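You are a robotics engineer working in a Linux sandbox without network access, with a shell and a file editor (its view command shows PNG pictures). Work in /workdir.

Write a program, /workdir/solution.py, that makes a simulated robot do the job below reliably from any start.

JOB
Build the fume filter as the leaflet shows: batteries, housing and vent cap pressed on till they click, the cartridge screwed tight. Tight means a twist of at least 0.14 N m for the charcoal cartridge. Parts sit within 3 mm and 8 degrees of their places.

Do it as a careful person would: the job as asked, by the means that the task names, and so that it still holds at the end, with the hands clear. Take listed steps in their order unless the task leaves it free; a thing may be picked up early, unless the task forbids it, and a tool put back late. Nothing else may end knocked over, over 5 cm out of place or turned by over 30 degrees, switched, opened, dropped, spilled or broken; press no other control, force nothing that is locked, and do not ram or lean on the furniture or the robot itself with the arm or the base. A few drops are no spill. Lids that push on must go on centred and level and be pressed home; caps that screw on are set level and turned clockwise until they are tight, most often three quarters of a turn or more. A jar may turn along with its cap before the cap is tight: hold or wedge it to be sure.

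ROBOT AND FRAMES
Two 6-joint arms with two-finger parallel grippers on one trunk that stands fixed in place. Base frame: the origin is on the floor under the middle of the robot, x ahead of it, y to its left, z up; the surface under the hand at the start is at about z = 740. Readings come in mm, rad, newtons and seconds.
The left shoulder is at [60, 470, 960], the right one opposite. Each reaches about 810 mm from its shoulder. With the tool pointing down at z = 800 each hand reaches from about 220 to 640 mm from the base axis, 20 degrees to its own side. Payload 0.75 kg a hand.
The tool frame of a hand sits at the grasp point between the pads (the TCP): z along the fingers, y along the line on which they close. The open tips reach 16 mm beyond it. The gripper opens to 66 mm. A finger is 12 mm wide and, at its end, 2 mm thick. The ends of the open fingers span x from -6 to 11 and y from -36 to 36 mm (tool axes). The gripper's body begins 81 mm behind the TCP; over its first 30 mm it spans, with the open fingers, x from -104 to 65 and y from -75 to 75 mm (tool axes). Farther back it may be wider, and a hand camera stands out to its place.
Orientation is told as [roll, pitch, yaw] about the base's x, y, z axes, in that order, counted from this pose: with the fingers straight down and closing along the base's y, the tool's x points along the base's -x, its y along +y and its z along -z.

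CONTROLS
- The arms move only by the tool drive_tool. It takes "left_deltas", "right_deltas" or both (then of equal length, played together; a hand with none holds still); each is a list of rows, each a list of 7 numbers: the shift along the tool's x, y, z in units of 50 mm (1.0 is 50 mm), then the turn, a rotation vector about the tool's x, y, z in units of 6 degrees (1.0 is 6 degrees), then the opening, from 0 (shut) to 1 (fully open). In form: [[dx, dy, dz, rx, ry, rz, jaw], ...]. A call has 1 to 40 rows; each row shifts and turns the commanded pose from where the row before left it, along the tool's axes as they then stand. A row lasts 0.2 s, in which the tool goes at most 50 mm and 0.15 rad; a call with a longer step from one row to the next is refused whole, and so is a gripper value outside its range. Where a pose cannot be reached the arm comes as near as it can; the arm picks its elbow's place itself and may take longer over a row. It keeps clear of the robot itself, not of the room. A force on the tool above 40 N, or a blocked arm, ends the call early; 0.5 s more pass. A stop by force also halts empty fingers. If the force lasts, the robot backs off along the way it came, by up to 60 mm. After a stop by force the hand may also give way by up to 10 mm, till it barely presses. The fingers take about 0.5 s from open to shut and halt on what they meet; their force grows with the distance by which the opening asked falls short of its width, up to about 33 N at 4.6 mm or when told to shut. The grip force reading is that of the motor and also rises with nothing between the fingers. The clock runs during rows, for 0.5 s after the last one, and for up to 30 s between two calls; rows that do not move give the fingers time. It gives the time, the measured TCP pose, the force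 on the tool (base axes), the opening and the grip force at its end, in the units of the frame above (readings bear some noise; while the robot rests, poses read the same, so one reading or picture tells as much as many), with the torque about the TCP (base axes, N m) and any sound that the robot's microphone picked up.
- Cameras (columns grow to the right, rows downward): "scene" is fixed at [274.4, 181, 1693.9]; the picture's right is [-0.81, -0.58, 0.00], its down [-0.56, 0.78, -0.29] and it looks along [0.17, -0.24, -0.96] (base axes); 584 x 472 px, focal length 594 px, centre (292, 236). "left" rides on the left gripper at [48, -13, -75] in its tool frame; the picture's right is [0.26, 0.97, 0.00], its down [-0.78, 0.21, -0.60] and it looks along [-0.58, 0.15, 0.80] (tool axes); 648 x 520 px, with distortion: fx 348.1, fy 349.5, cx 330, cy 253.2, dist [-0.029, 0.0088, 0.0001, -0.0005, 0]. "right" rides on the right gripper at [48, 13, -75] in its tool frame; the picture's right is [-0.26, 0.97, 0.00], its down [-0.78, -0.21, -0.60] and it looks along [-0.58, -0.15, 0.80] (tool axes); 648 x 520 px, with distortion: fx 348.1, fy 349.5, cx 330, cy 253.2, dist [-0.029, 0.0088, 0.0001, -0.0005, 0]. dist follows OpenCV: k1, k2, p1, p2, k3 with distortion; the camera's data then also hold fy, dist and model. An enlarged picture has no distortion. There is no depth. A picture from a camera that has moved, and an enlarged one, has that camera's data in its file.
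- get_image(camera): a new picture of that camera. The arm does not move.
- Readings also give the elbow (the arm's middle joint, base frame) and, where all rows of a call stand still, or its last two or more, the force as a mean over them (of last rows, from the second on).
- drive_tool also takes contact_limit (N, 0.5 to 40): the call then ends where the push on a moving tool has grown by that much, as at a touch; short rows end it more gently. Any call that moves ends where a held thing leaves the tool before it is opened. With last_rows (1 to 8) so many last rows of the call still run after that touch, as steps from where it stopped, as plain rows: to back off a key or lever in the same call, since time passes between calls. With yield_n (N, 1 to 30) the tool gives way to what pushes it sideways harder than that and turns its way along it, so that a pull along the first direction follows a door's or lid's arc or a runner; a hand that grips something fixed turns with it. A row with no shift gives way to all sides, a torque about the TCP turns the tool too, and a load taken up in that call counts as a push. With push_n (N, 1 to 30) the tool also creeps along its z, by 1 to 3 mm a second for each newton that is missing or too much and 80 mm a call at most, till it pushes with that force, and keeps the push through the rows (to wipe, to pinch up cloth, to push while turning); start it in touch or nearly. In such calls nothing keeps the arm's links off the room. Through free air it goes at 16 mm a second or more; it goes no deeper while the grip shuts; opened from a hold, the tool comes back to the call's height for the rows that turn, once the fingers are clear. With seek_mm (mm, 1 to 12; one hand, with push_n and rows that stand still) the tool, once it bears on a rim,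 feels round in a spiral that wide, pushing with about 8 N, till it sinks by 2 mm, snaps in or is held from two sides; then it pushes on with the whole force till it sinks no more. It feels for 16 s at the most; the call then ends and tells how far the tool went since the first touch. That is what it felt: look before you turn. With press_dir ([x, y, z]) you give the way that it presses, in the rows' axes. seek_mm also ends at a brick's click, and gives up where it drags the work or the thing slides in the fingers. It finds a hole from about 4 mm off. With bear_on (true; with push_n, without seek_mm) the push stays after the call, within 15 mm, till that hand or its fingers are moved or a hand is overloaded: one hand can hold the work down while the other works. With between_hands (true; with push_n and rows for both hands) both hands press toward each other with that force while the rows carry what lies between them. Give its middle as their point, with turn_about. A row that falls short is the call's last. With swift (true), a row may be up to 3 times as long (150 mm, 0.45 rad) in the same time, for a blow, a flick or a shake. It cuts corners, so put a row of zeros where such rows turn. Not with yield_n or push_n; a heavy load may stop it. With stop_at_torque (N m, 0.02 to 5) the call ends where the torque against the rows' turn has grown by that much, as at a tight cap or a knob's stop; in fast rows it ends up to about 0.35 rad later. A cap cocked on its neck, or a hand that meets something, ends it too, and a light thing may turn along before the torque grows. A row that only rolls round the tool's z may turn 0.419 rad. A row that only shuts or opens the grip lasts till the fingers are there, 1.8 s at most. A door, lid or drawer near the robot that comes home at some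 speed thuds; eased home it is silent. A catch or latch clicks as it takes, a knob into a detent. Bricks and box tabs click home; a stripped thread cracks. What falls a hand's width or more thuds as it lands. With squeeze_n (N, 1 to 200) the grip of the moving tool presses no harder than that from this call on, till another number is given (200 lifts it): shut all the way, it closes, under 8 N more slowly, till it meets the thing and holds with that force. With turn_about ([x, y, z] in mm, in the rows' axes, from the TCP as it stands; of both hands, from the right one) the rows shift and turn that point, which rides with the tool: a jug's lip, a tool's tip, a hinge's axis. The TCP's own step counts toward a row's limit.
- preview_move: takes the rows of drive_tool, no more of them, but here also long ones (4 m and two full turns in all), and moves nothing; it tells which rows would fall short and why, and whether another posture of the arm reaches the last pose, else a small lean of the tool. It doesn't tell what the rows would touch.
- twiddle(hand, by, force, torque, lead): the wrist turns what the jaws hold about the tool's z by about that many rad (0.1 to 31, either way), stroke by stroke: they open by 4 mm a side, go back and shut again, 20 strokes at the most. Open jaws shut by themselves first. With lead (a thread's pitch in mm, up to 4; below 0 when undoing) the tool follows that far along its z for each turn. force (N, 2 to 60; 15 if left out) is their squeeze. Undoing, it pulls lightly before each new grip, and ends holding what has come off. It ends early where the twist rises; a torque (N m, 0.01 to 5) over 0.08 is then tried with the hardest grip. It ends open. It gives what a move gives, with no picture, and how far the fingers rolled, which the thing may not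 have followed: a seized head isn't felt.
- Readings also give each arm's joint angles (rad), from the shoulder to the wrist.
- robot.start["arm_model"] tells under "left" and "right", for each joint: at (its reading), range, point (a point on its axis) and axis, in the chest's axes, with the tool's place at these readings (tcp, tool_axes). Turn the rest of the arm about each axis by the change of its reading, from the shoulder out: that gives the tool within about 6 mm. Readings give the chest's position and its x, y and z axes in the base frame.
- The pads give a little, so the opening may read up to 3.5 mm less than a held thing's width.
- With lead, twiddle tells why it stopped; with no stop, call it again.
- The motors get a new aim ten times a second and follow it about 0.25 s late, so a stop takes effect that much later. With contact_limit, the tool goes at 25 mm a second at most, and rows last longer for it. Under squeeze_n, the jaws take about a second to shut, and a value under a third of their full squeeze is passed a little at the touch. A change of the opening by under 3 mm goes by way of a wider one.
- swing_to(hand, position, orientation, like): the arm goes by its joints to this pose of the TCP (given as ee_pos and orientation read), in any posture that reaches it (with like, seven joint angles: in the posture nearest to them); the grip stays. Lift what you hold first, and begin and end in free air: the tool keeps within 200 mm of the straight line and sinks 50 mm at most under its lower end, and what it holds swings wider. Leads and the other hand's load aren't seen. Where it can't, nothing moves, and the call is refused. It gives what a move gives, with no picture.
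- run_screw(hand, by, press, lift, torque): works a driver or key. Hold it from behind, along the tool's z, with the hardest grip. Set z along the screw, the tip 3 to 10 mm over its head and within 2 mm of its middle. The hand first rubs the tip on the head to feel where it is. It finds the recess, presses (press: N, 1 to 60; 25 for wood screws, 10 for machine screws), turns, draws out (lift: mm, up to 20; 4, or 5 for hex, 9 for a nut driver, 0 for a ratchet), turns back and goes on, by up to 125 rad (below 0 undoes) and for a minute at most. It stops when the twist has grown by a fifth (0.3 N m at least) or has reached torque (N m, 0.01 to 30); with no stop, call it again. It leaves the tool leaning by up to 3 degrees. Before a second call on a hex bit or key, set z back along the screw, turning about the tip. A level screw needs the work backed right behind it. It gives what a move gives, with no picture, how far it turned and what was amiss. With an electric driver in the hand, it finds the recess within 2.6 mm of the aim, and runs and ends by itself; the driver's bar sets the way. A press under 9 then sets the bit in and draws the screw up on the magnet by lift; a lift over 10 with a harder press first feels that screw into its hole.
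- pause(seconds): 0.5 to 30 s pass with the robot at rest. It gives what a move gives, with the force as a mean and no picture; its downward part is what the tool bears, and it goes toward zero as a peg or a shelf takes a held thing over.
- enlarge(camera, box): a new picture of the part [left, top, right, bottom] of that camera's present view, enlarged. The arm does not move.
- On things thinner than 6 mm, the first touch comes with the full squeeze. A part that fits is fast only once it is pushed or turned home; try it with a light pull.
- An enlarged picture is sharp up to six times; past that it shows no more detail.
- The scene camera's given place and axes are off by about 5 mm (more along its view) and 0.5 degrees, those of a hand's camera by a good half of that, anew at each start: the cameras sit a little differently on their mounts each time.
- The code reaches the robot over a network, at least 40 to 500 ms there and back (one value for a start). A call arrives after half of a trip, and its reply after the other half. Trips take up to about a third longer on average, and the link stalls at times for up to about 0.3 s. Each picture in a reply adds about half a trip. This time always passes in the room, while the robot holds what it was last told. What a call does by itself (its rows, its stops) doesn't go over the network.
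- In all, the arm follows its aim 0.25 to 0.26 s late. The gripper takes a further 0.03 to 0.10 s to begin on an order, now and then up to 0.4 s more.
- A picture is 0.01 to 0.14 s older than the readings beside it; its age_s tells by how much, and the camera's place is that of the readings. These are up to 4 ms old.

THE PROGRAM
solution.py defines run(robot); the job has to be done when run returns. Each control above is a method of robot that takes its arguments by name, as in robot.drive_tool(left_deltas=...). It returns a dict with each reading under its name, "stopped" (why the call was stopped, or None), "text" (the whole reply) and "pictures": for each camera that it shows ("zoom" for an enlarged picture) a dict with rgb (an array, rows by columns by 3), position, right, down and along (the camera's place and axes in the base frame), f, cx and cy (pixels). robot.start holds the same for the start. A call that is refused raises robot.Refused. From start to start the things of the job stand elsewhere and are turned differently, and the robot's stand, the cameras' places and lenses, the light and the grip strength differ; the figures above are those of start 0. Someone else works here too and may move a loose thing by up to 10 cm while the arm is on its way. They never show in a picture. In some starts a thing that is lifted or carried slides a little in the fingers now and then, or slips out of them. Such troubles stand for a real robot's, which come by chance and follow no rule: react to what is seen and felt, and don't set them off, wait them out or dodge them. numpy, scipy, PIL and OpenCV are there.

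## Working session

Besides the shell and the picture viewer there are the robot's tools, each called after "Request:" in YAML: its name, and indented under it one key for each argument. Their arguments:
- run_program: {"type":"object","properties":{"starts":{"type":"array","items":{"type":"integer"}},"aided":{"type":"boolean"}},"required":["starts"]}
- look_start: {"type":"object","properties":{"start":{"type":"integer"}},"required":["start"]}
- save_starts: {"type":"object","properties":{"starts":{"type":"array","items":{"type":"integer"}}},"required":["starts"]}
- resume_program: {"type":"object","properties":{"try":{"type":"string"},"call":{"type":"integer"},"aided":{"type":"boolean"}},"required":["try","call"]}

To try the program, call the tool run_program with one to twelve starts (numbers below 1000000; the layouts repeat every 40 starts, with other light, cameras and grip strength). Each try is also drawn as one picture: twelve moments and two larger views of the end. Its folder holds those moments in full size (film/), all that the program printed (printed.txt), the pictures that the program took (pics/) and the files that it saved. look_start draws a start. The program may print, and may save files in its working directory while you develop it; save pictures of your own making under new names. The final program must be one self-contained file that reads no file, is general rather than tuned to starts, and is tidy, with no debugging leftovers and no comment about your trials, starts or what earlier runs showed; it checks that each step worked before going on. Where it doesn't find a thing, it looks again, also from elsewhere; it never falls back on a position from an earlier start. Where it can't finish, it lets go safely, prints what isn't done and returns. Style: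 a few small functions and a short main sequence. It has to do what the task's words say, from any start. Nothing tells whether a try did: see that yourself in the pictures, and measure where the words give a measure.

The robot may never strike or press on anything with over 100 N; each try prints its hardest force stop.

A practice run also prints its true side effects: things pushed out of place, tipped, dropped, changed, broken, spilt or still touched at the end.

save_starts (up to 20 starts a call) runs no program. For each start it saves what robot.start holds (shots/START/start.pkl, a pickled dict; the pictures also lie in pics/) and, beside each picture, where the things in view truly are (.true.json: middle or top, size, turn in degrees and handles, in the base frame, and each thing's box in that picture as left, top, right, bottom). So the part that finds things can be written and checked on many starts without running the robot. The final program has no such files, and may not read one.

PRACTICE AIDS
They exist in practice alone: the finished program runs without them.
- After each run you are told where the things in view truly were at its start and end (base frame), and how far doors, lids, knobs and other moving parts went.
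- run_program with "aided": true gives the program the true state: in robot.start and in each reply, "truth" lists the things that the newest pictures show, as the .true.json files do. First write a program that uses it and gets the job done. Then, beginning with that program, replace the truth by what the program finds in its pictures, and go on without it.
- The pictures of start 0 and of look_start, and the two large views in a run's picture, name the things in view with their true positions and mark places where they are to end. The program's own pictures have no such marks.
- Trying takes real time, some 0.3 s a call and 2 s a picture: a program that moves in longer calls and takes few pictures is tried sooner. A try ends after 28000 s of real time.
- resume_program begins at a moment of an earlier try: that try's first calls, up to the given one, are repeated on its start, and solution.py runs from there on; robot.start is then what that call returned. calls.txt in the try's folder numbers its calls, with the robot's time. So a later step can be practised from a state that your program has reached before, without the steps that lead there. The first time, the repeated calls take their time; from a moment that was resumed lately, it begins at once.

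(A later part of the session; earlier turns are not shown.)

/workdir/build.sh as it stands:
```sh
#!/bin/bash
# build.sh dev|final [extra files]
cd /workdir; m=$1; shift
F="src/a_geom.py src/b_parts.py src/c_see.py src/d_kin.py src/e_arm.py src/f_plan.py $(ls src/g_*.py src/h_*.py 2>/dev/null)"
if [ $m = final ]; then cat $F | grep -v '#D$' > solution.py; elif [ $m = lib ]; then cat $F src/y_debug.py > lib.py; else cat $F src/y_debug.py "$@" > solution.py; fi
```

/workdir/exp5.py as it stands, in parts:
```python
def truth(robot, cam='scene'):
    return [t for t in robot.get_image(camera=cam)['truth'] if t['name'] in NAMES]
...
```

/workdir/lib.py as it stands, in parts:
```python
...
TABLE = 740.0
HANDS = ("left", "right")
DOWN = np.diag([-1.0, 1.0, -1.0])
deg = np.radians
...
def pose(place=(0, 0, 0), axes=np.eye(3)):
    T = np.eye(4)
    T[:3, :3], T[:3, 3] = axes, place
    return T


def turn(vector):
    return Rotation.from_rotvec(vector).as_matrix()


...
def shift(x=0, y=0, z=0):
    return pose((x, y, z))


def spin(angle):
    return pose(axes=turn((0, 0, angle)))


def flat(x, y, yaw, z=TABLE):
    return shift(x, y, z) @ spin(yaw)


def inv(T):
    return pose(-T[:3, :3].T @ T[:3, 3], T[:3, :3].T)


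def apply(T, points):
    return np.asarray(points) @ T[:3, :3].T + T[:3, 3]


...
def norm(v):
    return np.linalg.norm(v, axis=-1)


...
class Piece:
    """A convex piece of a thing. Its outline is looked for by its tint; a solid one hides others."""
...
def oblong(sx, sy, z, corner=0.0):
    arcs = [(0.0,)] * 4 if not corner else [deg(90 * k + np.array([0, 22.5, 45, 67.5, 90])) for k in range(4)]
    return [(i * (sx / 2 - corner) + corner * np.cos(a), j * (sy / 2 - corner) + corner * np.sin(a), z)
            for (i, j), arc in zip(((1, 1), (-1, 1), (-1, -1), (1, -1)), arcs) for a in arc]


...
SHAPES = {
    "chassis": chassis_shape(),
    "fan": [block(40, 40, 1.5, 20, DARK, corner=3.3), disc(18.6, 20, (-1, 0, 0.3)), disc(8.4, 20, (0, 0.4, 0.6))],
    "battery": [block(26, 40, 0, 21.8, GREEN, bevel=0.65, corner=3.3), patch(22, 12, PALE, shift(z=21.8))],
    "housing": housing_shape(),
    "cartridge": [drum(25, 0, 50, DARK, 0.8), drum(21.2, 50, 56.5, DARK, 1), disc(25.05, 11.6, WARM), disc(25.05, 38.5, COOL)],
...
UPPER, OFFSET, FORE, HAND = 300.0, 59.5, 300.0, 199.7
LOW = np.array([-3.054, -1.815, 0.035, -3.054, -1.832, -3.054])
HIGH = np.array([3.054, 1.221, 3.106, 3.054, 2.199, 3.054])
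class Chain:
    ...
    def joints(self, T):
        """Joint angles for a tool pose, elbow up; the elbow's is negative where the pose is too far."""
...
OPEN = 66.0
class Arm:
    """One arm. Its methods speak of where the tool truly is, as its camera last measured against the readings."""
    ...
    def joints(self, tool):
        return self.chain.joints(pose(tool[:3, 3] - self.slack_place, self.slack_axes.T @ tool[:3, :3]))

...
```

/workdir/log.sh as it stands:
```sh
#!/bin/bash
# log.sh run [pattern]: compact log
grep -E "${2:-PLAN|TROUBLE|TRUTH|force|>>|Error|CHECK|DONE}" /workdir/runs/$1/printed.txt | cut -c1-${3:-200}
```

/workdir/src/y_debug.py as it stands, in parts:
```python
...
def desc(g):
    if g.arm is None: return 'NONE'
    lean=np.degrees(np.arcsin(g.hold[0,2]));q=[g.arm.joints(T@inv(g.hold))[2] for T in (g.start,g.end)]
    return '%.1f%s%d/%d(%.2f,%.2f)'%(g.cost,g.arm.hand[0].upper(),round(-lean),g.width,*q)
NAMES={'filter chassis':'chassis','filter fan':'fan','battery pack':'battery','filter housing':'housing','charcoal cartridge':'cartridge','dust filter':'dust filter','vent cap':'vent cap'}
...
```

Request:
run_program:
  starts: [13,1]
  aided: true

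```text
start 13: the program crashed; ended at 143 s after 95 calls; force stops 0; side effects: none; picture: runs/010_start13/film.png
truly, at the start (base frame, mm): filter chassis middle [330.0, -1.0, 750.0], turned 129.0 degrees; filter fan middle [458.0, 105.0, 750.0], turned 88.0 degrees; dust filter middle [297.0, 144.0, 750.0], turned -94.0 degrees; battery pack middle [453.0, -65.0, 751.0], turned -62.0 degrees; battery pack middle [556.0, -146.0, 751.0], turned -134.0 degrees; filter housing middle [565.0, -17.0, 760.0], turned 97.0 degrees; charcoal cartridge middle [443.0, -139.0, 768.0], turned 168.0 degrees; vent cap middle [299.0, -158.0, 752.0], turned 63.0 degrees; locating cone middle [338.0, 287.0, 748.0], turned 90.0 degrees; pouring gate middle [430.0, 303.0, 749.0], turned -70.0 degrees; locating cone middle [350.0, 341.0, 748.0], turned 90.0 degrees; locating cone middle [338.0, 395.0, 748.0], turned 90.0 degrees; printed tram middle [438.0, 375.0, 751.0], turned -98.0 degrees; parting bed middle [533.0, 355.0, 751.0], turned -87.0 degrees
truly, at the end (base frame, mm): filter chassis middle [330.0, -1.0, 750.0], turned 129.0 degrees; filter fan middle [330.0, -1.0, 761.0], turned 39.0 degrees; dust filter middle [297.0, 144.0, 750.0], turned -94.0 degrees; battery pack middle [302.0, 34.0, 763.0], turned -51.0 degrees; battery pack middle [359.0, -36.0, 762.0], turned -52.0 degrees; filter housing middle [565.0, -17.0, 760.0], turned 97.0 degrees; charcoal cartridge middle [443.0, -139.0, 768.0], turned 168.0 degrees; vent cap middle [299.0, -158.0, 752.0], turned 63.0 degrees; locating cone middle [338.0, 395.0, 748.0], turned 90.0 degrees; locating cone middle [350.0, 341.0, 748.0], turned 90.0 degrees; locating cone middle [338.0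, 287.0, 748.0], turned 90.0 degrees; printed tram middle [438.0, 375.0, 751.0], turned -98.0 degrees; pouring gate middle [430.0, 303.0, 749.0], turned -70.0 degrees; parting bed middle [533.0, 355.0, 751.0], turned -87.0 degrees; scrap tray middle [496.0, -605.0, 753.0], turned 0.0 degrees
held battery 0.99 change [0.3 -0.0 -0.1 | -0.1 -0.1 0.1] width 38.6
  #37      held battery 0.78 change [-0.0 -0.1 -0.0 | 0.0 0.2 -0.0] width 38.6
  #38      sight chassis 0.70 moved [-2.4 0.5 0.0 | 0.0 0.0 0.0] slack [0.0 0.0 -0.8 | -1.1 2.4 -2.4]
    look battery [-7.0 0.8 36.7 | 1.3 1.3 1.1] [2.9, 1.9, 0.0]
  #39      held battery 0.75 change [0.1 0.0 -0.0 | 0.0 -0.0 -0.0] width 38.6
  #40      sight chassis 0.64 moved [-0.2 0.1 0.0 | 0.0 0.0 0.0] slack [-0.0 0.0 -0.7 | -1.0 2.4 -2.3]
    look battery [-0.0 -0.7 11.6 | -0.1 -0.0 0.2] [5.1, 5.4, -1.8]
    line_up [-0.0 -0.7 11.6 | -0.1 -0.0 0.2]
   force 0 [0.1 -0.3 2.4 | -0.2 -0.2 -0.2] [2.1, -1.2, 8.4] 
  #41      held battery 0.66 change [-0.2 0.0 -0.0 | -0.0 0.2 -0.0] width 38.6
  #42      sight chassis 0.59 moved [-0.2 -0.1 0.0 | 0.0 0.0 0.0] slack [0.0 0.0 -0.9 | -0.7 2.5 -2.3]
    look battery [0.3 -0.2 2.3 | -0.3 -0.2 -0.3] [2.1, -1.2, 8.4]
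   force 6 [0.3 -0.0 1.9 | -0.2 -0.3 -0.4] [-2.0, -2.8, 10.4] 
      >> 127.7 right ['heard: snap']
   force 12 [0.3 0.0 -0.9 | -0.0 -0.4 -0.5] [0.5, -0.4, 12.1] heard: snap
  #43      held battery 0.67 change [3.7 -0.1 -0.5 | 0.0 -4.8 0.0] width 38.6
  #44      sight chassis 0.64 moved [-0.1 0.1 0.0 | 0.0 0.0 0.0] slack [0.0 0.0 -0.9 | -0.8 2.5 -2.3]
    look battery [4.1 -0.2 -1.5 | -0.0 -5.1 -0.5] [0.5, -0.4, 12.1]
TRUTH [('chassis', [330.0, -1.0, 750.0], 129.0, 0, [740.0, 761.0]), ('fan', [330.0, -1.0, 761.0], 39.0, 0, [751.0, 771.0]), ('dust filter', [297.0, 144.0, 750.0], -94.0, 0, [740.0, 760.0]), ('battery', [302.0, 34.0, 763.0], -51.0, 1, [751.0, 774.0]), ('battery', [359.0, -36.0, 762.0], -52.0, 1, [751.0, 773.0]), ('housing', [565.0, -17.0, 760.0], 97.0, 0, [740.0, 780.0]), ('cartridge', [443.0, -139.0, 768.0], 168.0, 0, [740.0, 797.0]), ('vent cap', [299.0, -158.0, 752.0], 63.0, 0, [740.0, 765.0])]
PLAN housing NONE True 93
Traceback (most recent call last):
  File "solution.py", line 900, in run
    arm,t,hold,s=mount(robot,arms,name,seat,base,loose)
                 ~~~~~^^^^^^^^^^^^^^^^^^^^^^^^^^^^^^^^^
  File "solution.py", line 872, in mount
    s=inv(base.pose)@g.end
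      ~~~~~~~~~~~~~~^~~~~~
ValueError: matmul: Input operand 1 does not have enough dimensions (has 0, gufunc core with signature (n?,k),(k,m?)->(n?,m?) requires 1)

start 1: the program ran to its end; ended at 264 s after 194 calls; force stops 0; side effects: fume can is still touched; picture: runs/010_start1/film.png
truly, at the start (base frame, mm): filter chassis middle [426.0, 110.0, 750.0], turned -87.0 degrees; filter fan middle [297.0, 188.0, 750.0], turned -111.0 degrees; dust filter middle [594.0, 148.0, 750.0], turned -43.0 degrees; battery pack middle [439.0, -107.0, 751.0], turned -26.0 degrees; battery pack middle [518.0, -13.0, 751.0], turned -46.0 degrees; filter housing middle [536.0, 293.0, 760.0], turned -103.0 degrees; charcoal cartridge middle [296.0, 21.0, 768.0], turned -72.0 degrees; vent cap middle [526.0, -131.0, 752.0], turned 158.0 degrees; pouring gate middle [430.0, 403.0, 749.0], turned -70.0 degrees; locating cone middle [338.0, 387.0, 748.0], turned 90.0 degrees; locating cone middle [350.0, 441.0, 748.0], turned 90.0 degrees; printed tram middle [438.0, 475.0, 751.0], turned -98.0 degrees; parting bed middle [533.0, 455.0, 751.0], turned -87.0 degrees; locating cone middle [338.0, 495.0, 748.0], turned 90.0 degrees; filter leaflet middle [751.0, 72.0, 873.0], turned -95.0 degrees
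truly, at the end (base frame, mm): filter chassis middle [427.0, 110.0, 750.0], turned -87.0 degrees; dust filter middle [594.0, 148.0, 750.0], turned -43.0 degrees; filter housing middle [426.0, 110.0, 773.0], turned -87.0 degrees; charcoal cartridge middle [424.0, 109.0, 820.0], turned -43.0 degrees; vent cap middle [526.0, -131.0, 752.0], turned 158.0 degrees; pouring gate middle [430.0, 403.0, 749.0], turned -70.0 degrees; locating cone middle [338.0, 387.0, 748.0], turned 90.0 degrees; filter leaflet middle [751.0, 72.0, 873.0], turned -95.0 degrees; locating cone middle [350.0, 441.0, 748.0], turned 90.0 degrees; scrap tray middle [496.0, -505.0, 753.0], turned 0.0 degrees; parting bed middle [533.0, 455.0, 751.0], turned -87.0 degrees; printed tram middle [438.0, 475.0, 751.0], turned -98.0 degrees; locating cone middle [338.0, 495.0, 748.0], turned 90.0 degrees
rtridge 0.74 moved [-0.1 -0.3 0.0 | 0.0 0.0 0.0] slack [0.0 0.0 1.4 | -1.0 1.9 3.1]
    pick cartridge 0 [0.2 1.0 -0.5 | -0.3 0.3 0.1]
  #84      held cartridge 0.63 change [-0.1 -0.1 -0.1 | -0.2 -0.0 0.5] width 47.9
  #85      held cartridge 0.75 change [0.0 -0.1 -0.0 | -0.2 -0.0 0.9] width 47.9
  #86      sight chassis 0.58 moved [3.6 -2.6 0.0 | 0.0 0.0 0.0] slack [0.0 -0.0 -5.7 | -3.3 5.5 2.4]
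    look cartridge [-1.3 -0.3 34.1 | -4.6 1.0 0.3] [-5.1, 5.2, -1.4]
  #87      held cartridge 0.74 change [-0.0 -0.0 -0.0 | -0.1 0.0 0.2] width 47.9
  #88      sight chassis 0.85 moved [0.3 1.0 0.0 | 0.0 0.0 0.0] slack [0.0 0.0 -6.1 | -3.5 5.6 2.6]
    look cartridge [-0.1 -1.6 15.6 | -0.5 -0.3 0.4] [-2.7, 2.7, -2.7]
    line_up [-0.1 -1.6 15.6 | -0.5 -0.3 0.4]
  #89      held cartridge 0.74 change [0.0 -0.0 -0.0 | -0.0 -0.0 0.1] width 47.9
  #90      sight chassis 0.84 moved [0.6 0.2 0.0 | 0.0 0.0 0.0] slack [0.0 0.0 -6.0 | -3.7 5.7 2.6]
    look cartridge [0.9 -0.2 15.9 | -0.2 -0.2 0.1] [1.3, -0.9, 0.3]
    line_up [0.9 -0.2 15.9 | -0.2 -0.2 0.1]
  #91      held cartridge 0.74 change [-0.0 -0.0 -0.0 | -0.0 0.0 -0.1] width 47.9
  #92      sight chassis 0.85 moved [0.1 -0.2 0.0 | 0.0 0.0 0.0] slack [0.0 0.0 -5.9 | -3.9 5.7 2.6]
    look cartridge [0.4 -0.1 15.8 | -0.2 -0.1 -0.1] [-0.8, -0.3, -1.4]
    line_up [0.4 -0.1 15.8 | -0.2 -0.1 -0.1]
   force 0 [1.6 3.4 4.2 | 0.1 -0.5 -0.1] [4.2, -1.2, 12.8] 
  #93      held cartridge 0.60 change [-0.5 -0.1 0.5 | -0.3 0.8 -1.0] width 48.2
  #94      sight chassis 0.96 moved [-1.2 2.5 0.0 | 0.0 0.0 0.0] slack [0.0 0.0 -3.3 | -3.6 5.2 3.4]
    look cartridge [0.3 1.2 7.4 | 0.5 0.2 -0.3] [4.2, -1.2, 12.8]
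   force 6 [0.6 1.8 6.8 | 0.5 -0.1 -0.1] [-0.5, 2.4, 12.1] 
  #95      held cartridge 0.57 change [-0.3 0.0 0.2 | -0.1 0.6 -0.3] width 48.3
  #96      sight chassis 0.96 moved [-0.4 0.5 0.0 | 0.0 0.0 0.0] slack [-0.0 0.0 -2.9 | -3.3 4.7 3.3]
    look cartridge [0.3 1.5 7.5 | 0.8 0.3 -0.5] [-0.5, 2.4, 12.1]
CHECKPOINT cart 193
TRUTH [('chassis', [427.0, 110.0, 750.0], -87.0, 0, [740.0, 761.0]), ('fan', [427.0, 110.0, 761.0], -177.0, 0, [751.0, 771.0]), ('dust filter', [594.0, 148.0, 750.0], -43.0, 0, [740.0, 760.0]), ('battery', [424.0, 160.0, 767.0], 92.0, 24, [751.0, 783.0]), ('battery', [429.0, 65.0, 762.0], -87.0, 0, [751.0, 773.0]), ('housing', [426.0, 110.0, 773.0], -87.0, 2, [751.0, 796.0]), ('cartridge', [424.0, 109.0, 820.0], -43.0, 3, [790.0, 850.0]), ('vent cap', [526.0, -131.0, 752.0], 158.0, 0, [740.0, 765.0])]
```

```bash
cd /workdir
./log.sh 010_start1 "PLAN|TROUBLE|force|>>|Error|look battery|line_up|held battery|look housing" 150 | sed -n 20,130p
```

```text
    look battery [-0.6 -0.9 11.4 | -0.0 -0.0 -0.1] [-2.1, 2.2, -0.3]
    line_up [-0.6 -0.9 11.4 | -0.0 -0.0 -0.1]
  #38      held battery 0.95 change [0.1 0.0 -0.0 | -0.0 -0.0 0.0] width 39.1
    look battery [0.3 0.4 12.4 | 0.0 0.1 0.2] [-0.7, 0.3, -1.3]
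    line_up [0.3 0.4 12.4 | 0.0 0.1 0.2]
   force 0 [0.6 0.3 2.2 | 0.1 -0.2 -0.0] [-6.4, 6.9, 9.4] 
  #40      held battery 0.69 change [0.1 0.0 -0.1 | 0.0 -0.0 -0.0] width 39.1
    look battery [0.5 0.0 2.3 | -0.2 -0.1 -0.5] [-6.4, 6.9, 9.4]
   force 6 [0.5 -0.0 1.8 | -0.3 -0.2 -0.5] [-3.1, 3.4, 10.4] 
      >> 87.9 left ['heard: snap']
   force 12 [0.3 -0.1 -0.9 | -0.2 -0.0 -0.3] [1.1, 0.2, 14.0] heard: snap
  #42      held battery 0.65 change [-0.0 0.0 0.1 | 0.0 0.1 -0.0] width 39.1
    look battery [0.6 -0.3 -0.9 | -0.3 0.1 -0.7] [1.1, 0.2, 14.0]
PLAN battery 0.5R0/40(1.23,1.62) False 74
  #47      held battery 0.97 change [-0.2 0.1 0.1 | 0.0 0.2 -0.0] width 39.3
  #48      held battery 0.87 change [-0.3 -0.0 0.3 | -0.1 0.4 -0.1] width 39.3
PLAN battery 1.0L16/40(1.14,1.69) True 95
  #54      held battery 0.99 change [0.4 0.1 -0.1 | -0.0 -0.2 -0.0] width 38.6
  #55      held battery 0.87 change [0.0 0.0 -0.1 | -0.0 -0.1 0.0] width 38.6
    look battery [-4.2 -1.9 36.6 | 0.9 -1.1 -0.5] [-3.8, 2.4, -2.0]
  #57      held battery 0.89 change [0.2 -0.0 -0.1 | -0.1 -0.2 0.0] width 38.6
    look battery [1.4 1.0 14.9 | 0.4 -0.5 0.1] [0.8, 1.1, -0.3]
    line_up [1.4 1.0 14.9 | 0.4 -0.5 0.1]
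  #59      held battery 0.89 change [0.1 -0.0 -0.0 | -0.0 -0.1 -0.0] width 38.6
    look battery [1.2 -0.4 13.1 | 0.0 -0.3 0.0] [-0.8, 0.3, -0.5]
    line_up [1.2 -0.4 13.1 | 0.0 -0.3 0.0]
  #61      held battery 0.86 change [0.0 -0.0 -0.0 | -0.0 -0.0 -0.0] width 38.6
    look battery [0.7 0.6 11.2 | -0.1 0.1 0.2] [1.5, 0.1, -1.4]
    line_up [0.7 0.6 11.2 | -0.1 0.1 0.2]
  #63      held battery 0.87 change [0.0 -0.0 -0.0 | -0.0 -0.0 -0.0] width 38.6
    look battery [0.8 0.5 11.9 | 0.1 -0.2 -0.0] [1.1, -1.0, -1.7]
    line_up [0.8 0.5 11.9 | 0.1 -0.2 -0.0]
  #65      held battery 0.83 change [0.0 0.0 0.0 | -0.0 -0.0 -0.0] width 38.6
    look battery [-0.2 -0.4 11.2 | -0.1 -0.1 -0.1] [-2.4, 0.9, -1.7]
    line_up [-0.2 -0.4 11.2 | -0.1 -0.1 -0.1]
   force 0 [1.6 2.3 5.3 | 0.5 -0.5 0.4] [-5.5, 4.9, 10.0] 
  #67      held battery 0.93 change [-0.0 0.0 0.0 | 0.0 0.0 -0.0] width 38.6
    look battery [1.4 2.6 5.5 | 0.5 -0.5 0.4] [-5.5, 4.9, 10.0]
   force 6 [1.4 2.8 5.4 | 0.5 -0.4 0.6] [-4.3, 4.7, 12.0] 
   force 12 [1.6 2.9 5.1 | 0.5 -0.6 0.5] [-3.7, 3.4, 15.9] 
   force 18 [1.7 3.1 4.9 | 0.5 -0.6 0.7] [-0.5, 0.4, 18.3] 
   force 24 [1.6 3.0 4.6 | 0.5 -0.6 0.7] [-3.3, 2.9, 21.3] 
  #69      held battery 0.90 change [-0.1 0.1 0.6 | -0.1 0.1 0.1] width 39.1
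    look battery [1.5 2.9 5.1 | 0.4 -0.5 0.8] [-3.3, 2.9, 21.3]
PLAN housing 0.7L8/56(1.36,1.41) True 138
    look housing [-3.9 48.8 49.6 | -2.8 0.8 -1.5] [0.1, 0.0, -1.8]
    look housing [-0.8 48.4 29.9 | 0.1 0.4 -0.1] [1.4, -0.8, -0.7]
    look housing [-3.0 -44.3 31.1 | 0.1 0.1 0.3] [0.6, -0.2, -2.3]
    line_up [-0.4 0.5 15.3 | 0.3 0.0 0.2]
   force 0 [0.7 0.8 8.0 | 0.2 -0.2 0.2] [-5.8, 5.5, 14.0] 
   force 6 [1.0 0.9 7.1 | 0.4 -0.3 -0.1] [-5.6, 7.5, 15.4] 
   force 12 [1.1 1.4 6.3 | 0.4 -0.4 0.2] [0.2, 2.0, 17.5] 
   force 18 [1.2 1.6 5.3 | 0.4 -0.5 0.1] [-1.8, 1.5, 18.9] 
   force 24 [1.4 1.8 3.3 | 0.4 -0.4 0.2] [-2.3, 3.0, 20.2] 
   force 30 [1.5 1.9 2.6 | 0.4 -0.4 0.2] [2.1, -1.5, 23.9] 
PLAN cartridge 0.2L0/50(1.36,1.35) True 168
    line_up [-0.1 -1.6 15.6 | -0.5 -0.3 0.4]
    line_up [0.9 -0.2 15.9 | -0.2 -0.2 0.1]
    line_up [0.4 -0.1 15.8 | -0.2 -0.1 -0.1]
   force 0 [1.6 3.4 4.2 | 0.1 -0.5 -0.1] [4.2, -1.2, 12.8] 
   force 6 [0.6 1.8 6.8 | 0.5 -0.1 -0.1] [-0.5, 2.4, 12.1] 
```

```bash
cd /workdir
cat > src/f_plan.py <<'EOF'


# ---------------------------------------------------------------- the things on the table

class Grip(NamedTuple):
    yaw: float           # of the hand on the part
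    width: float         # between the pads
    tips: float          # how high on the part the fingertips end
    ledge: bool = False  # the tips rest on the part; such a grip serves only to move it about on the mat
    price: float = 0.0


class Kind(NamedTuple):
    size: tuple
    sides: int           # in how many turns it looks the same
    grips: tuple
    seats: tuple = ()    # where it goes, on the chassis
    entry: float = 0.0   # how far above its seat it rests when it has missed
    inside: float = 0.0  # and how far at the most when it has gone in
    press: float = 0.0   # the most newtons it may take to click


ROUND = 16
NECK = tuple(Grip(k * np.pi / 8, 32, 30, True, 1.5) for k in range(8))
KINDS = {
    "chassis": Kind((152, 68, 21), 2, (Grip(0, 47, 10, True), Grip(np.pi / 2, 47, 10, True))),
    "fan": Kind((40, 40, 20), 4, (Grip(0, 40, 9),), (shift(z=10),), 6, 2),
    "battery": Kind((26, 40, 22), 2, (Grip(0, 40, 8), Grip(np.pi / 2, 26, 8, price=1.5)),
                    (shift(45, 0, 10.5), shift(-45, 0, 10.5)), 6.5, 4.3, 27),
    "housing": Kind((140, 56, 40), 2, (Grip(0, 56, 10), *NECK), (shift(z=10.5),), 10, 6.5, 36),
    "cartridge": Kind((50, 50, 57), ROUND, (Grip(0, 50, 26),), (shift(z=41),), 10, 8),
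    "dust filter": Kind((34, 34, 20), ROUND, (Grip(0, 34, 11),), (shift(z=91),), 7, 3),
    "vent cap": Kind((50, 50, 25), ROUND, (Grip(0, 50, 9),), (shift(z=91),), 7, 5, 36),
}


class Thing:
    """A part, with the parts that have been mounted on it."""

    def __init__(self, name, at):
        self.name, self.kind, self.pose = name, KINDS[name], at
        self.pieces, self.grips, self.top = list(SHAPES[name]), self.kind.grips, self.kind.size[2]
        self.radius = max(norm(p.points[:, :2]).max() for p in self.pieces)

    def add(self, part, seat):
        self.pieces += [Piece(apply(seat, p.points), p.tint, p.solid) for p in part.pieces]
        self.top = max(self.top, seat[2, 3] + part.top)
        if part.name == "battery":
            self.grips = self.grips[:1]
        if part.name == "housing":
            self.grips = [grip._replace(tips=grip.tips + seat[2, 3]) for grip in part.grips]

    def gap(self, points, most=25.0):
        local = apply(inv(self.pose), points)
        local = local[(local[:, 2] < self.top + most) & (norm(local[:, :2]) < self.radius + most)]
        solid = [p.planes for p in self.pieces if p.solid and len(local)]
        return min([most] + [(local @ planes[:, :3].T + planes[:, 3]).max(1).min() for planes in solid])


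# ---------------------------------------------------------------- choosing a hand and a grasp

PADS = 10.0
LEANS = deg([0, 8, 16, 24, 32, 40, -10, -20, -30])


class Grasp(NamedTuple):
    cost: float
    arm: Arm = None
    grip: Grip = None
    hold: np.ndarray = None   # the part's pose in the tool's frame
    start: np.ndarray = None  # its pose where it is taken and where it is put, each in the turn that suits the arm
    end: np.ndarray = None


@functools.lru_cache(None)
def hand_points(opening):
    """Points all over the fingers and on the front of the gripper's body, in the tool's frame."""
    points = [(x, y, z) for x in np.linspace(-104, 65, 10) for y in np.linspace(-75, 75, 9) for z in (-81, -111)]
    for z in np.r_[16:-30:-6, -30:-81:-12]:
        low, high, thick = (np.interp(z, (-80, -30, 16), v) for v in ((-36, -18, -1.5), (34, 18, 9), (36, 23, 1)))
        points += [(x, side * (opening / 2 + y), z) for x in np.linspace(low, high, 4) for y in (0, thick) for side in (1, -1)]
    return np.array(points)


def holds(thing, seating):
    """The ways to hold a part: a price, the grip, and the part's pose in the tool's frame."""
    screwed = seating and thing.name == "cartridge"
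    for grip, lean in itertools.product(thing.grips, LEANS[:1] if screwed else LEANS):
        if not (seating and grip.ledge):
            height = grip.tips + (16 - PADS) * np.cos(lean) + 5.2 * abs(np.sin(lean))
            tool = spin(grip.yaw) @ pose((0, 0, height), turn((0, -lean, 0)) @ DOWN) @ shift(0 if screwed else -3.75, 0, -PADS)
            yield grip.price + (lean / 0.45) ** 2 + 0.5 * (lean < 0), grip, inv(tool)


def strain(arm, tool, rise):
    """How awkward it is for the arm to have the tool here and up to `rise` higher."""
    price = 0.0
    for q in (arm.joints(tool), arm.joints(shift(z=rise) @ tool)):
        room = np.minimum(q - LOW, HIGH - q).min()
        if q[2] < 0.6 or room < 0.14 or q[4] < 0.3:
            return np.inf
        price += 5 * max(1.15 - q[2], 0) ** 2 + max(0.6 - room, 0) + 0.02 * q[5] ** 2
    return price if apply(tool, [(0, 0, -90), (0, 0, -HAND)])[:, 0].min() > 245 else np.inf


def crowding(tool, opening, wall, loose, fixed):
    """A price for the hand's coming near the loose things, the assembly or the leaflet that leans back from `wall`."""
    points = apply(tool, hand_points(opening))
    leaflet = np.min(wall + 0.65 * (points[:, 2] - TABLE) - points[:, 0])
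    least = min([leaflet] + [thing.gap(points) for thing in loose] + [4 * thing.gap(points) + 4 for thing in fixed])
    return np.inf if least < 3 else max(18 - least, 0) ** 2 / 50


def easiest(arm, thing, hold, opening, place, loose, fixed=(), rise=45):
    """Of the turns in which a part looks the same at `place`, the one that is easiest for the arm, with its price."""
    turned = [place @ spin(2 * np.pi * k / thing.kind.sides) for k in range(thing.kind.sides)]
    wall = max(555.0, apply(place, thing.pieces[0].points)[:, 0].max() + 10)
    best = np.inf, place
    for price, k in sorted((strain(arm, T @ inv(hold), rise), k) for k, T in enumerate(turned)):
        if price < best[0]:
            price += crowding(turned[k] @ inv(hold), opening, wall, loose, fixed)
            best = min(best, (price, turned[k]), key=lambda choice: choice[0])
    return best


def plan(arms, thing, place, loose, base=None, limit=np.inf):
    """The best grasp to take a part to a place on the mat or on the base; it costs `limit` if there is no better."""
    best, fixed = Grasp(limit), [base] if base else []
    for (price, grip, hold), arm in itertools.product(holds(thing, bool(base)), arms):
        if price < best.cost:
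            taking, start = easiest(arm, thing, hold, min(grip.width + 20, OPEN), thing.pose, loose + fixed, rise=70)
            if price + taking < best.cost:
                putting, end = easiest(arm, thing, hold, grip.width + 6, place, loose, fixed)
                if price + taking + 1.5 * putting < best.cost:
                    best = Grasp(price + taking + 1.5 * putting, arm, grip, hold, start, end)
    return best


def free_spots(thing, others):
    """Poses for a part in the middle of the mat where nothing is in its way, each with the room around it."""
    rim = np.array(oblong(*thing.kind.size[:2], 5))
    rim = np.vstack([rim + share * (np.roll(rim, 1, 0) - rim) for share in np.arange(0, 1, 0.125)] + [rim * (0.5, 0, 1)])
    turns = {2: 6, 4: 3, ROUND: 1}[thing.kind.sides]
    for x, y, k in itertools.product(range(290, 491, 25), range(-150, 151, 25), range(turns)):
        spot = flat(x, y, 2 * np.pi / thing.kind.sides * k / turns)
        points = apply(spot, rim)
        room = min([45] + [other.gap(points, 45) for other in others])
        if room > 15 and points[:, 0].min() > 255:
            yield room, spot


def route(arms, thing, seat, loose, base):
    """The price of a part's whole way to its seat, the first grasp on it, and whether that one ends at the seat."""
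    grasp = plan(arms, thing, seat, loose, base)
    best, least = (grasp.cost, grasp, True), grasp.cost - 3
    for room, spot in free_spots(thing, loose + [base]) if least > 0 else ():
        rest = (45 - room) / 30 + plan(arms, Thing(thing.name, spot), seat, loose, base, least).cost
        grasp = plan(arms, thing, spot, loose + [base], limit=2 * (least - rest))
        if grasp.arm:
            least = rest + grasp.cost / 2
            best = least + 3, grasp, False
    return best


def awkwardness(arms, base, names):
    """What the hardest of these parts' seats costs the arm that is best placed for it."""
    return max(min(price + 1.5 * easiest(arm, part, hold, grip.width + 6, base.pose @ seat, [])[0]
                   for price, grip, hold in holds(part, True) for arm in arms)
               for part in (Thing(name, base.pose) for name in names) for seat in part.kind.seats)


def better_place(arms, base, loose):
    """A grasp that takes the assembly to a free spot within easy reach."""
    def remoteness(choice):
        near, far = sorted(norm(choice[1][:2, 3] - arm.chain.shoulder[:2]) for arm in arms)
        return max(near, 530) + 0.4 * far - choice[0]

    best, least = Grasp(np.inf), np.inf
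    for choice in sorted(free_spots(base, loose), key=remoteness):
        grasp = plan(arms, base, choice[1], loose, limit=(least - remoteness(choice)) / 8)
        if grasp.arm:
            best, least = grasp, remoteness(choice) + 8 * grasp.cost
    return best
EOF
cat > plantest.py <<'EOF'
import sys,json,pickle,time
from lib import *
class R: pass
def load(s):
    r=R();r.start=pickle.load(open(f'shots/{s}/start.pkl','rb'));T={}
    for c in ('scene','left','right'):
        for t in json.load(open(f'shots/{s}/pics/000_{c}.true.json'))['things']:
            if t['name'] in NAMES: T[(t['name'],tuple(t['centre']))]=Thing(NAMES[t['name']],flat(*t['centre'][:2],deg(t['yaw'])))
    return r,list(T.values())
def sim(s):
    r,things=load(s);arms=[Arm(r,h) for h in HANDS];ch=[t for t in things if t.name=='chassis'][0];loose=[t for t in things if t is not ch];o=[];t0=time.time()
    for name in list(KINDS)[1:]:
        if name in('fan','cartridge'):
            a=awkwardness(arms,ch,['fan','battery','housing'] if name=='fan' else [name]);o.append('A%.1f'%a)
            if a>(3 if name=='fan' else 1.2):
                g=better_place(arms,ch,loose);o.append('MOVE '+desc(g)+(' ->%d,%d'%tuple(g.end[:2,3]) if g.arm else ''))
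                if g.arm: ch.pose=g.end
        for seat in KINDS[name].seats:
            for k in range(3):
                (c,g,direct),t=min(((route(arms,t,ch.pose@seat,[u for u in loose if u is not t],ch),t) for t in loose if t.name==name),key=lambda r:r[0][0])
                o.append((name[:3] if k==0 else '+')+' '+desc(g))
                if direct: break
                t.pose=g.end
            loose.remove(t);ch.add(t,seat)
    return '%d %s %.1fs'%(s,' '.join(o),time.time()-t0)
if __name__=='__main__':
    from multiprocessing import Pool
    for l in Pool(4).imap(sim,range(int(sys.argv[1]) if len(sys.argv)>1 else 20)): print(l,flush=True)
EOF
python3 - <<'EOF'
p='/workdir/src/y_debug.py';s=open(p).read()
s=s.replace("""    lean=np.degrees(np.arcsin(g.hold[0,2]));q=[g.arm.joints(T@inv(g.hold))[2] for T in (g.start,g.end)]
    return '%.1f%s%d/%d(%.2f,%.2f)'%(g.cost,g.arm.hand[0].upper(),round(-lean),g.width,*q)""","""    lean=np.degrees(np.arcsin(g.hold[0,2]));q=[g.arm.joints(T@inv(g.hold))[2] for T in (g.start,g.end)]
    return '%.1f%s%d/%d(%.1f,%.1f)'%(g.cost,g.arm.hand[0].upper(),round(-lean),g.grip.width,*q)""")
open(p,'w').write(s)
EOF
nproc; ./build.sh lib && OMP_NUM_THREADS=1 timeout 550 python3 plantest.py
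```

```text
2
0 A0.8 fan 0.6L8/40(1.6,1.3) bat 0.5R8/40(1.9,1.4) + 0.5L8/40(1.4,1.5) bat 2.0R8/26(1.6,1.4) + 1.0L8/40(1.4,1.1) hou 3.0L24/56(1.0,1.5) A0.3 car 0.4R8/50(1.3,1.5) + 0.9L0/50(1.1,1.2) dus 0.1L8/34(1.9,1.3) ven 3.1R40/50(1.6,1.1) 30.5s
1 A0.7 fan 0.4L8/40(2.1,1.4) bat 2.8L32/40(1.0,1.6) bat 0.5R0/40(1.2,1.6) + 0.9L16/40(1.2,1.7) hou 0.7L8/56(1.4,1.4) A0.2 car 0.3L0/50(1.3,1.3) dus 1.4L24/34(1.1,1.7) ven 0.9R16/50(1.3,1.6) + 0.3L8/50(1.4,1.4) 15.2s
2 A1.1 fan 0.5L8/40(2.0,1.4) + 0.8R16/40(1.5,1.4) bat 1.1R8/40(2.1,1.1) bat 1.9R16/40(1.0,1.3) hou 3.0L24/32(1.1,1.6) + 1.6R16/56(1.1,1.2) A0.6 car 0.7R0/50(1.6,1.1) dus 1.0R16/34(1.1,1.4) ven 0.8R16/50(1.2,1.4) 6.8s
3 A3.6 MOVE 1.8L24/47(1.1,1.5) ->340,-25 fan 0.6R16/40(1.9,1.5) bat 0.2R8/40(1.7,1.6) bat 0.9R8/40(1.7,1.1) hou 1.7R24/56(1.0,1.6) A0.3 car 1.1R0/50(1.0,1.2) dus 0.7L16/34(1.4,1.3) ven 1.2R16/50(1.0,1.5) 0.8s
4 A0.8 fan NONE bat 2.8R16/40(1.2,1.2) bat 4.0R32/40(1.0,1.0) hou 0.9L0/56(1.4,1.2) A0.4 car 1.3L16/50(1.0,2.1) + 0.4L0/50(1.9,1.2) dus 0.1L8/34(2.3,1.3) ven 1.2R24/50(1.6,1.2) 14.8s
5 A1.7 fan 1.0L8/40(1.6,1.1) bat 1.5R16/40(1.6,1.1) bat 4.2R32/40(1.2,0.9) hou 1.2L8/56(1.5,1.1) A1.8 MOVE 1.2L8/56(1.1,1.3) ->340,25 car 2.5R0/50(1.6,0.9) dus 0.3L8/34(1.4,1.3) ven 2.5R32/50(1.0,1.6) 7.7s
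6 A1.4 fan 2.1L16/40(1.0,1.3) bat 3.9R32/40(1.1,1.0) bat 4.7R32/40(1.0,1.1) + 0.6L8/40(1.9,1.3) hou 1.6L8/56(1.1,1.1) A1.1 car 2.2R24/50(2.1,1.0) + 1.1L0/50(1.8,1.0) dus 0.4L8/34(2.0,1.2) ven 1.0R24/50(1.7,1.3) 20.9s
7 A1.2 fan 1.0R16/40(1.9,1.2) bat 2.1R24/40(1.6,1.1) bat 0.8R8/40(1.8,1.2) hou 3.9L24/32(1.0,1.3) + 1.4R16/56(1.4,1.1) A2.4 MOVE 1.0R16/56(1.1,1.5) ->290,0 car 3.0R32/50(0.9,2.0) + 0.3R0/50(1.7,1.2) dus 0.2L8/34(1.5,1.4) ven 1.3R24/50(1.2,1.7) 13.4s
8 A1.1 fan 1.1R16/40(1.7,1.2) bat 0.5R8/40(2.0,1.3) bat 3.2R32/40(1.0,1.3) hou 2.8L16/32(1.0,2.1) + 1.9L24/56(2.0,1.1) A2.5 MOVE 0.8R16/56(1.2,1.6) ->390,-75 car 1.5R0/50(0.9,1.3) dus 2.0L32/34(1.9,1.2) ven 0.4R0/50(1.4,1.2) 7.0s
9 A1.1 fan 0.8L8/40(1.5,1.3) bat 1.7R16/40(1.4,1.1) bat 3.0R24/26(1.2,1.7) + 0.8R8/40(1.5,1.2) hou 2.5L16/32(1.1,2.1) + 0.7L8/56(1.9,1.2) A0.6 car 1.1R0/50(1.8,1.0) dus 0.2L8/34(1.9,1.2) ven 0.5R16/50(1.6,1.3) 25.1s
10 Ainf MOVE 3.9L32/47(0.9,1.5) ->290,125 fan 0.7L8/40(1.1,1.9) bat 2.4R16/40(1.0,1.1) + 0.6L8/40(1.2,2.1) bat 3.5R24/26(1.2,1.2) + 0.4L8/40(1.3,1.8) hou 2.2L16/56(0.9,2.0) A0.0 car 1.9L0/50(0.8,1.8) dus 0.2L8/34(1.4,1.9) ven 2.3R32/50(1.3,1.2) 48.4s
11 A2.3 fan 0.3L8/40(1.9,1.5) + 1.5R16/40(1.4,1.1) bat 2.5R24/40(1.8,1.0) bat 0.4L8/40(1.4,1.5) + 1.1R16/40(1.4,1.3) hou 0.5L8/56(1.2,1.7) + 1.8R16/56(1.1,1.1) Ainf MOVE 1.8R16/56(1.1,1.1) ->340,50 car 1.0L16/50(1.1,2.1) + 0.1L0/50(1.9,1.3) dus 0.0L0/34(1.9,1.3) ven 0.9R16/50(2.0,1.1) 19.9s
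12 A1.8 fan 0.8L8/40(1.5,1.2) + 1.1R16/40(1.7,1.2) bat 0.6R8/40(1.7,1.3) bat NONE hou 3.1L24/32(1.3,1.3) + 1.0R16/56(1.7,1.2) A3.9 MOVE 1.1R16/56(1.2,1.4) ->340,-25 car 2.5L0/50(1.5,0.9) dus 0.5L16/34(1.8,1.3) ven 0.1R8/50(2.2,1.3) 42.3s
13 A0.6 fan 0.9L16/40(1.4,1.5) bat 2.0R8/40(1.0,1.1) bat 2.4R24/40(1.3,1.3) hou 5.7L40/32(0.9,2.0) + 0.6L8/56(1.6,1.3) A0.6 car 0.7R0/50(1.4,1.1) dus 0.2L8/34(2.0,1.2) ven 0.2R8/50(2.0,1.2) 12.8s
14 A1.3 fan 3.1R24/40(1.0,1.2) bat 1.2R8/40(2.2,1.1) bat 3.2R24/40(1.6,0.9) hou 1.1L8/56(1.4,1.2) A0.9 car 2.2R24/50(1.6,1.0) + 0.9L0/50(1.8,1.0) dus 0.3L8/34(1.7,1.2) ven 0.8R16/50(1.9,1.1) 3.8s
15 A4.2 MOVE 2.6R32/47(1.0,2.1) ->340,-150 fan 0.8L8/40(1.9,1.2) + 1.0R16/40(1.1,2.0) bat 0.3R0/40(1.4,1.6) bat 0.5R8/40(1.3,2.0) hou 0.7L8/56(1.4,1.4) + 0.4R8/56(1.4,1.9) A0.0 car 1.7R0/50(0.9,1.8) dus 2.5R32/34(1.0,2.2) ven 3.5L40/50(1.6,1.1) 10.6s
16 A4.0 MOVE 2.8L24/47(0.9,1.7) ->365,50 fan 0.4L8/40(2.0,1.4) bat 1.1L16/40(1.5,1.3) bat 1.0L8/40(1.5,1.6) hou 0.7L8/56(1.2,1.4) A0.2 car 0.2R8/50(1.8,1.5) + 0.8L0/50(1.1,1.3) dus 0.3L8/34(1.4,1.4) ven 1.1R24/50(1.6,1.2) 1.1s
17 A0.8 fan 0.2L8/40(2.0,1.6) + 0.9R16/40(1.3,1.5) bat 0.8R8/40(1.9,1.1) bat 0.3R8/40(1.6,1.6) hou 2.4L24/56(0.9,1.5) + 0.5R8/56(1.5,1.4) A0.3 car 0.6L16/50(1.6,1.4) + 0.4R0/50(1.4,1.2) dus 0.6L16/34(1.5,1.6) + 0.3R8/34(1.4,1.4) ven 0.1R8/50(1.9,1.4) 11.3s
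18 A1.8 fan 1.1L16/40(1.5,1.2) bat 2.1R8/26(1.4,1.5) + 0.7L16/40(1.4,1.5) bat 3.0R24/40(1.1,1.7) + 1.9L24/40(1.7,1.1) hou 1.4L8/56(2.3,1.0) Ainf MOVE 0.9L16/56(1.2,1.5) ->290,0 car 0.3L0/50(1.8,1.2) dus 0.2L8/34(1.6,1.4) ven 0.5R8/50(1.2,1.4) 27.8s
19 A1.6 fan 1.8L24/40(2.3,1.2) bat 3.7R24/40(1.2,1.2) bat 2.2L16/40(2.0,1.3) hou 1.7L24/56(1.6,1.2) Ainf MOVE 1.6R24/56(1.1,1.8) ->340,-75 car 5.1L40/50(2.0,0.9) + 0.6R0/50(1.1,1.5) dus 1.2L24/34(2.0,1.2) ven 0.8R0/50(1.0,1.4) 10.3s/workdir/lib.py:660: RuntimeWarning: invalid value encountered in scalar subtract
  grasp = plan(arms, thing, spot, loose + [base], limit=2 * (least - rest))
/workdir/lib.py:660: RuntimeWarning: invalid value encountered in scalar subtract
  grasp = plan(arms, thing, spot, loose + [base], limit=2 * (least - rest))
/workdir/lib.py:660: RuntimeWarning: invalid value encountered in scalar subtract
  grasp = plan(arms, thing, spot, loose + [base], limit=2 * (least - rest))
```

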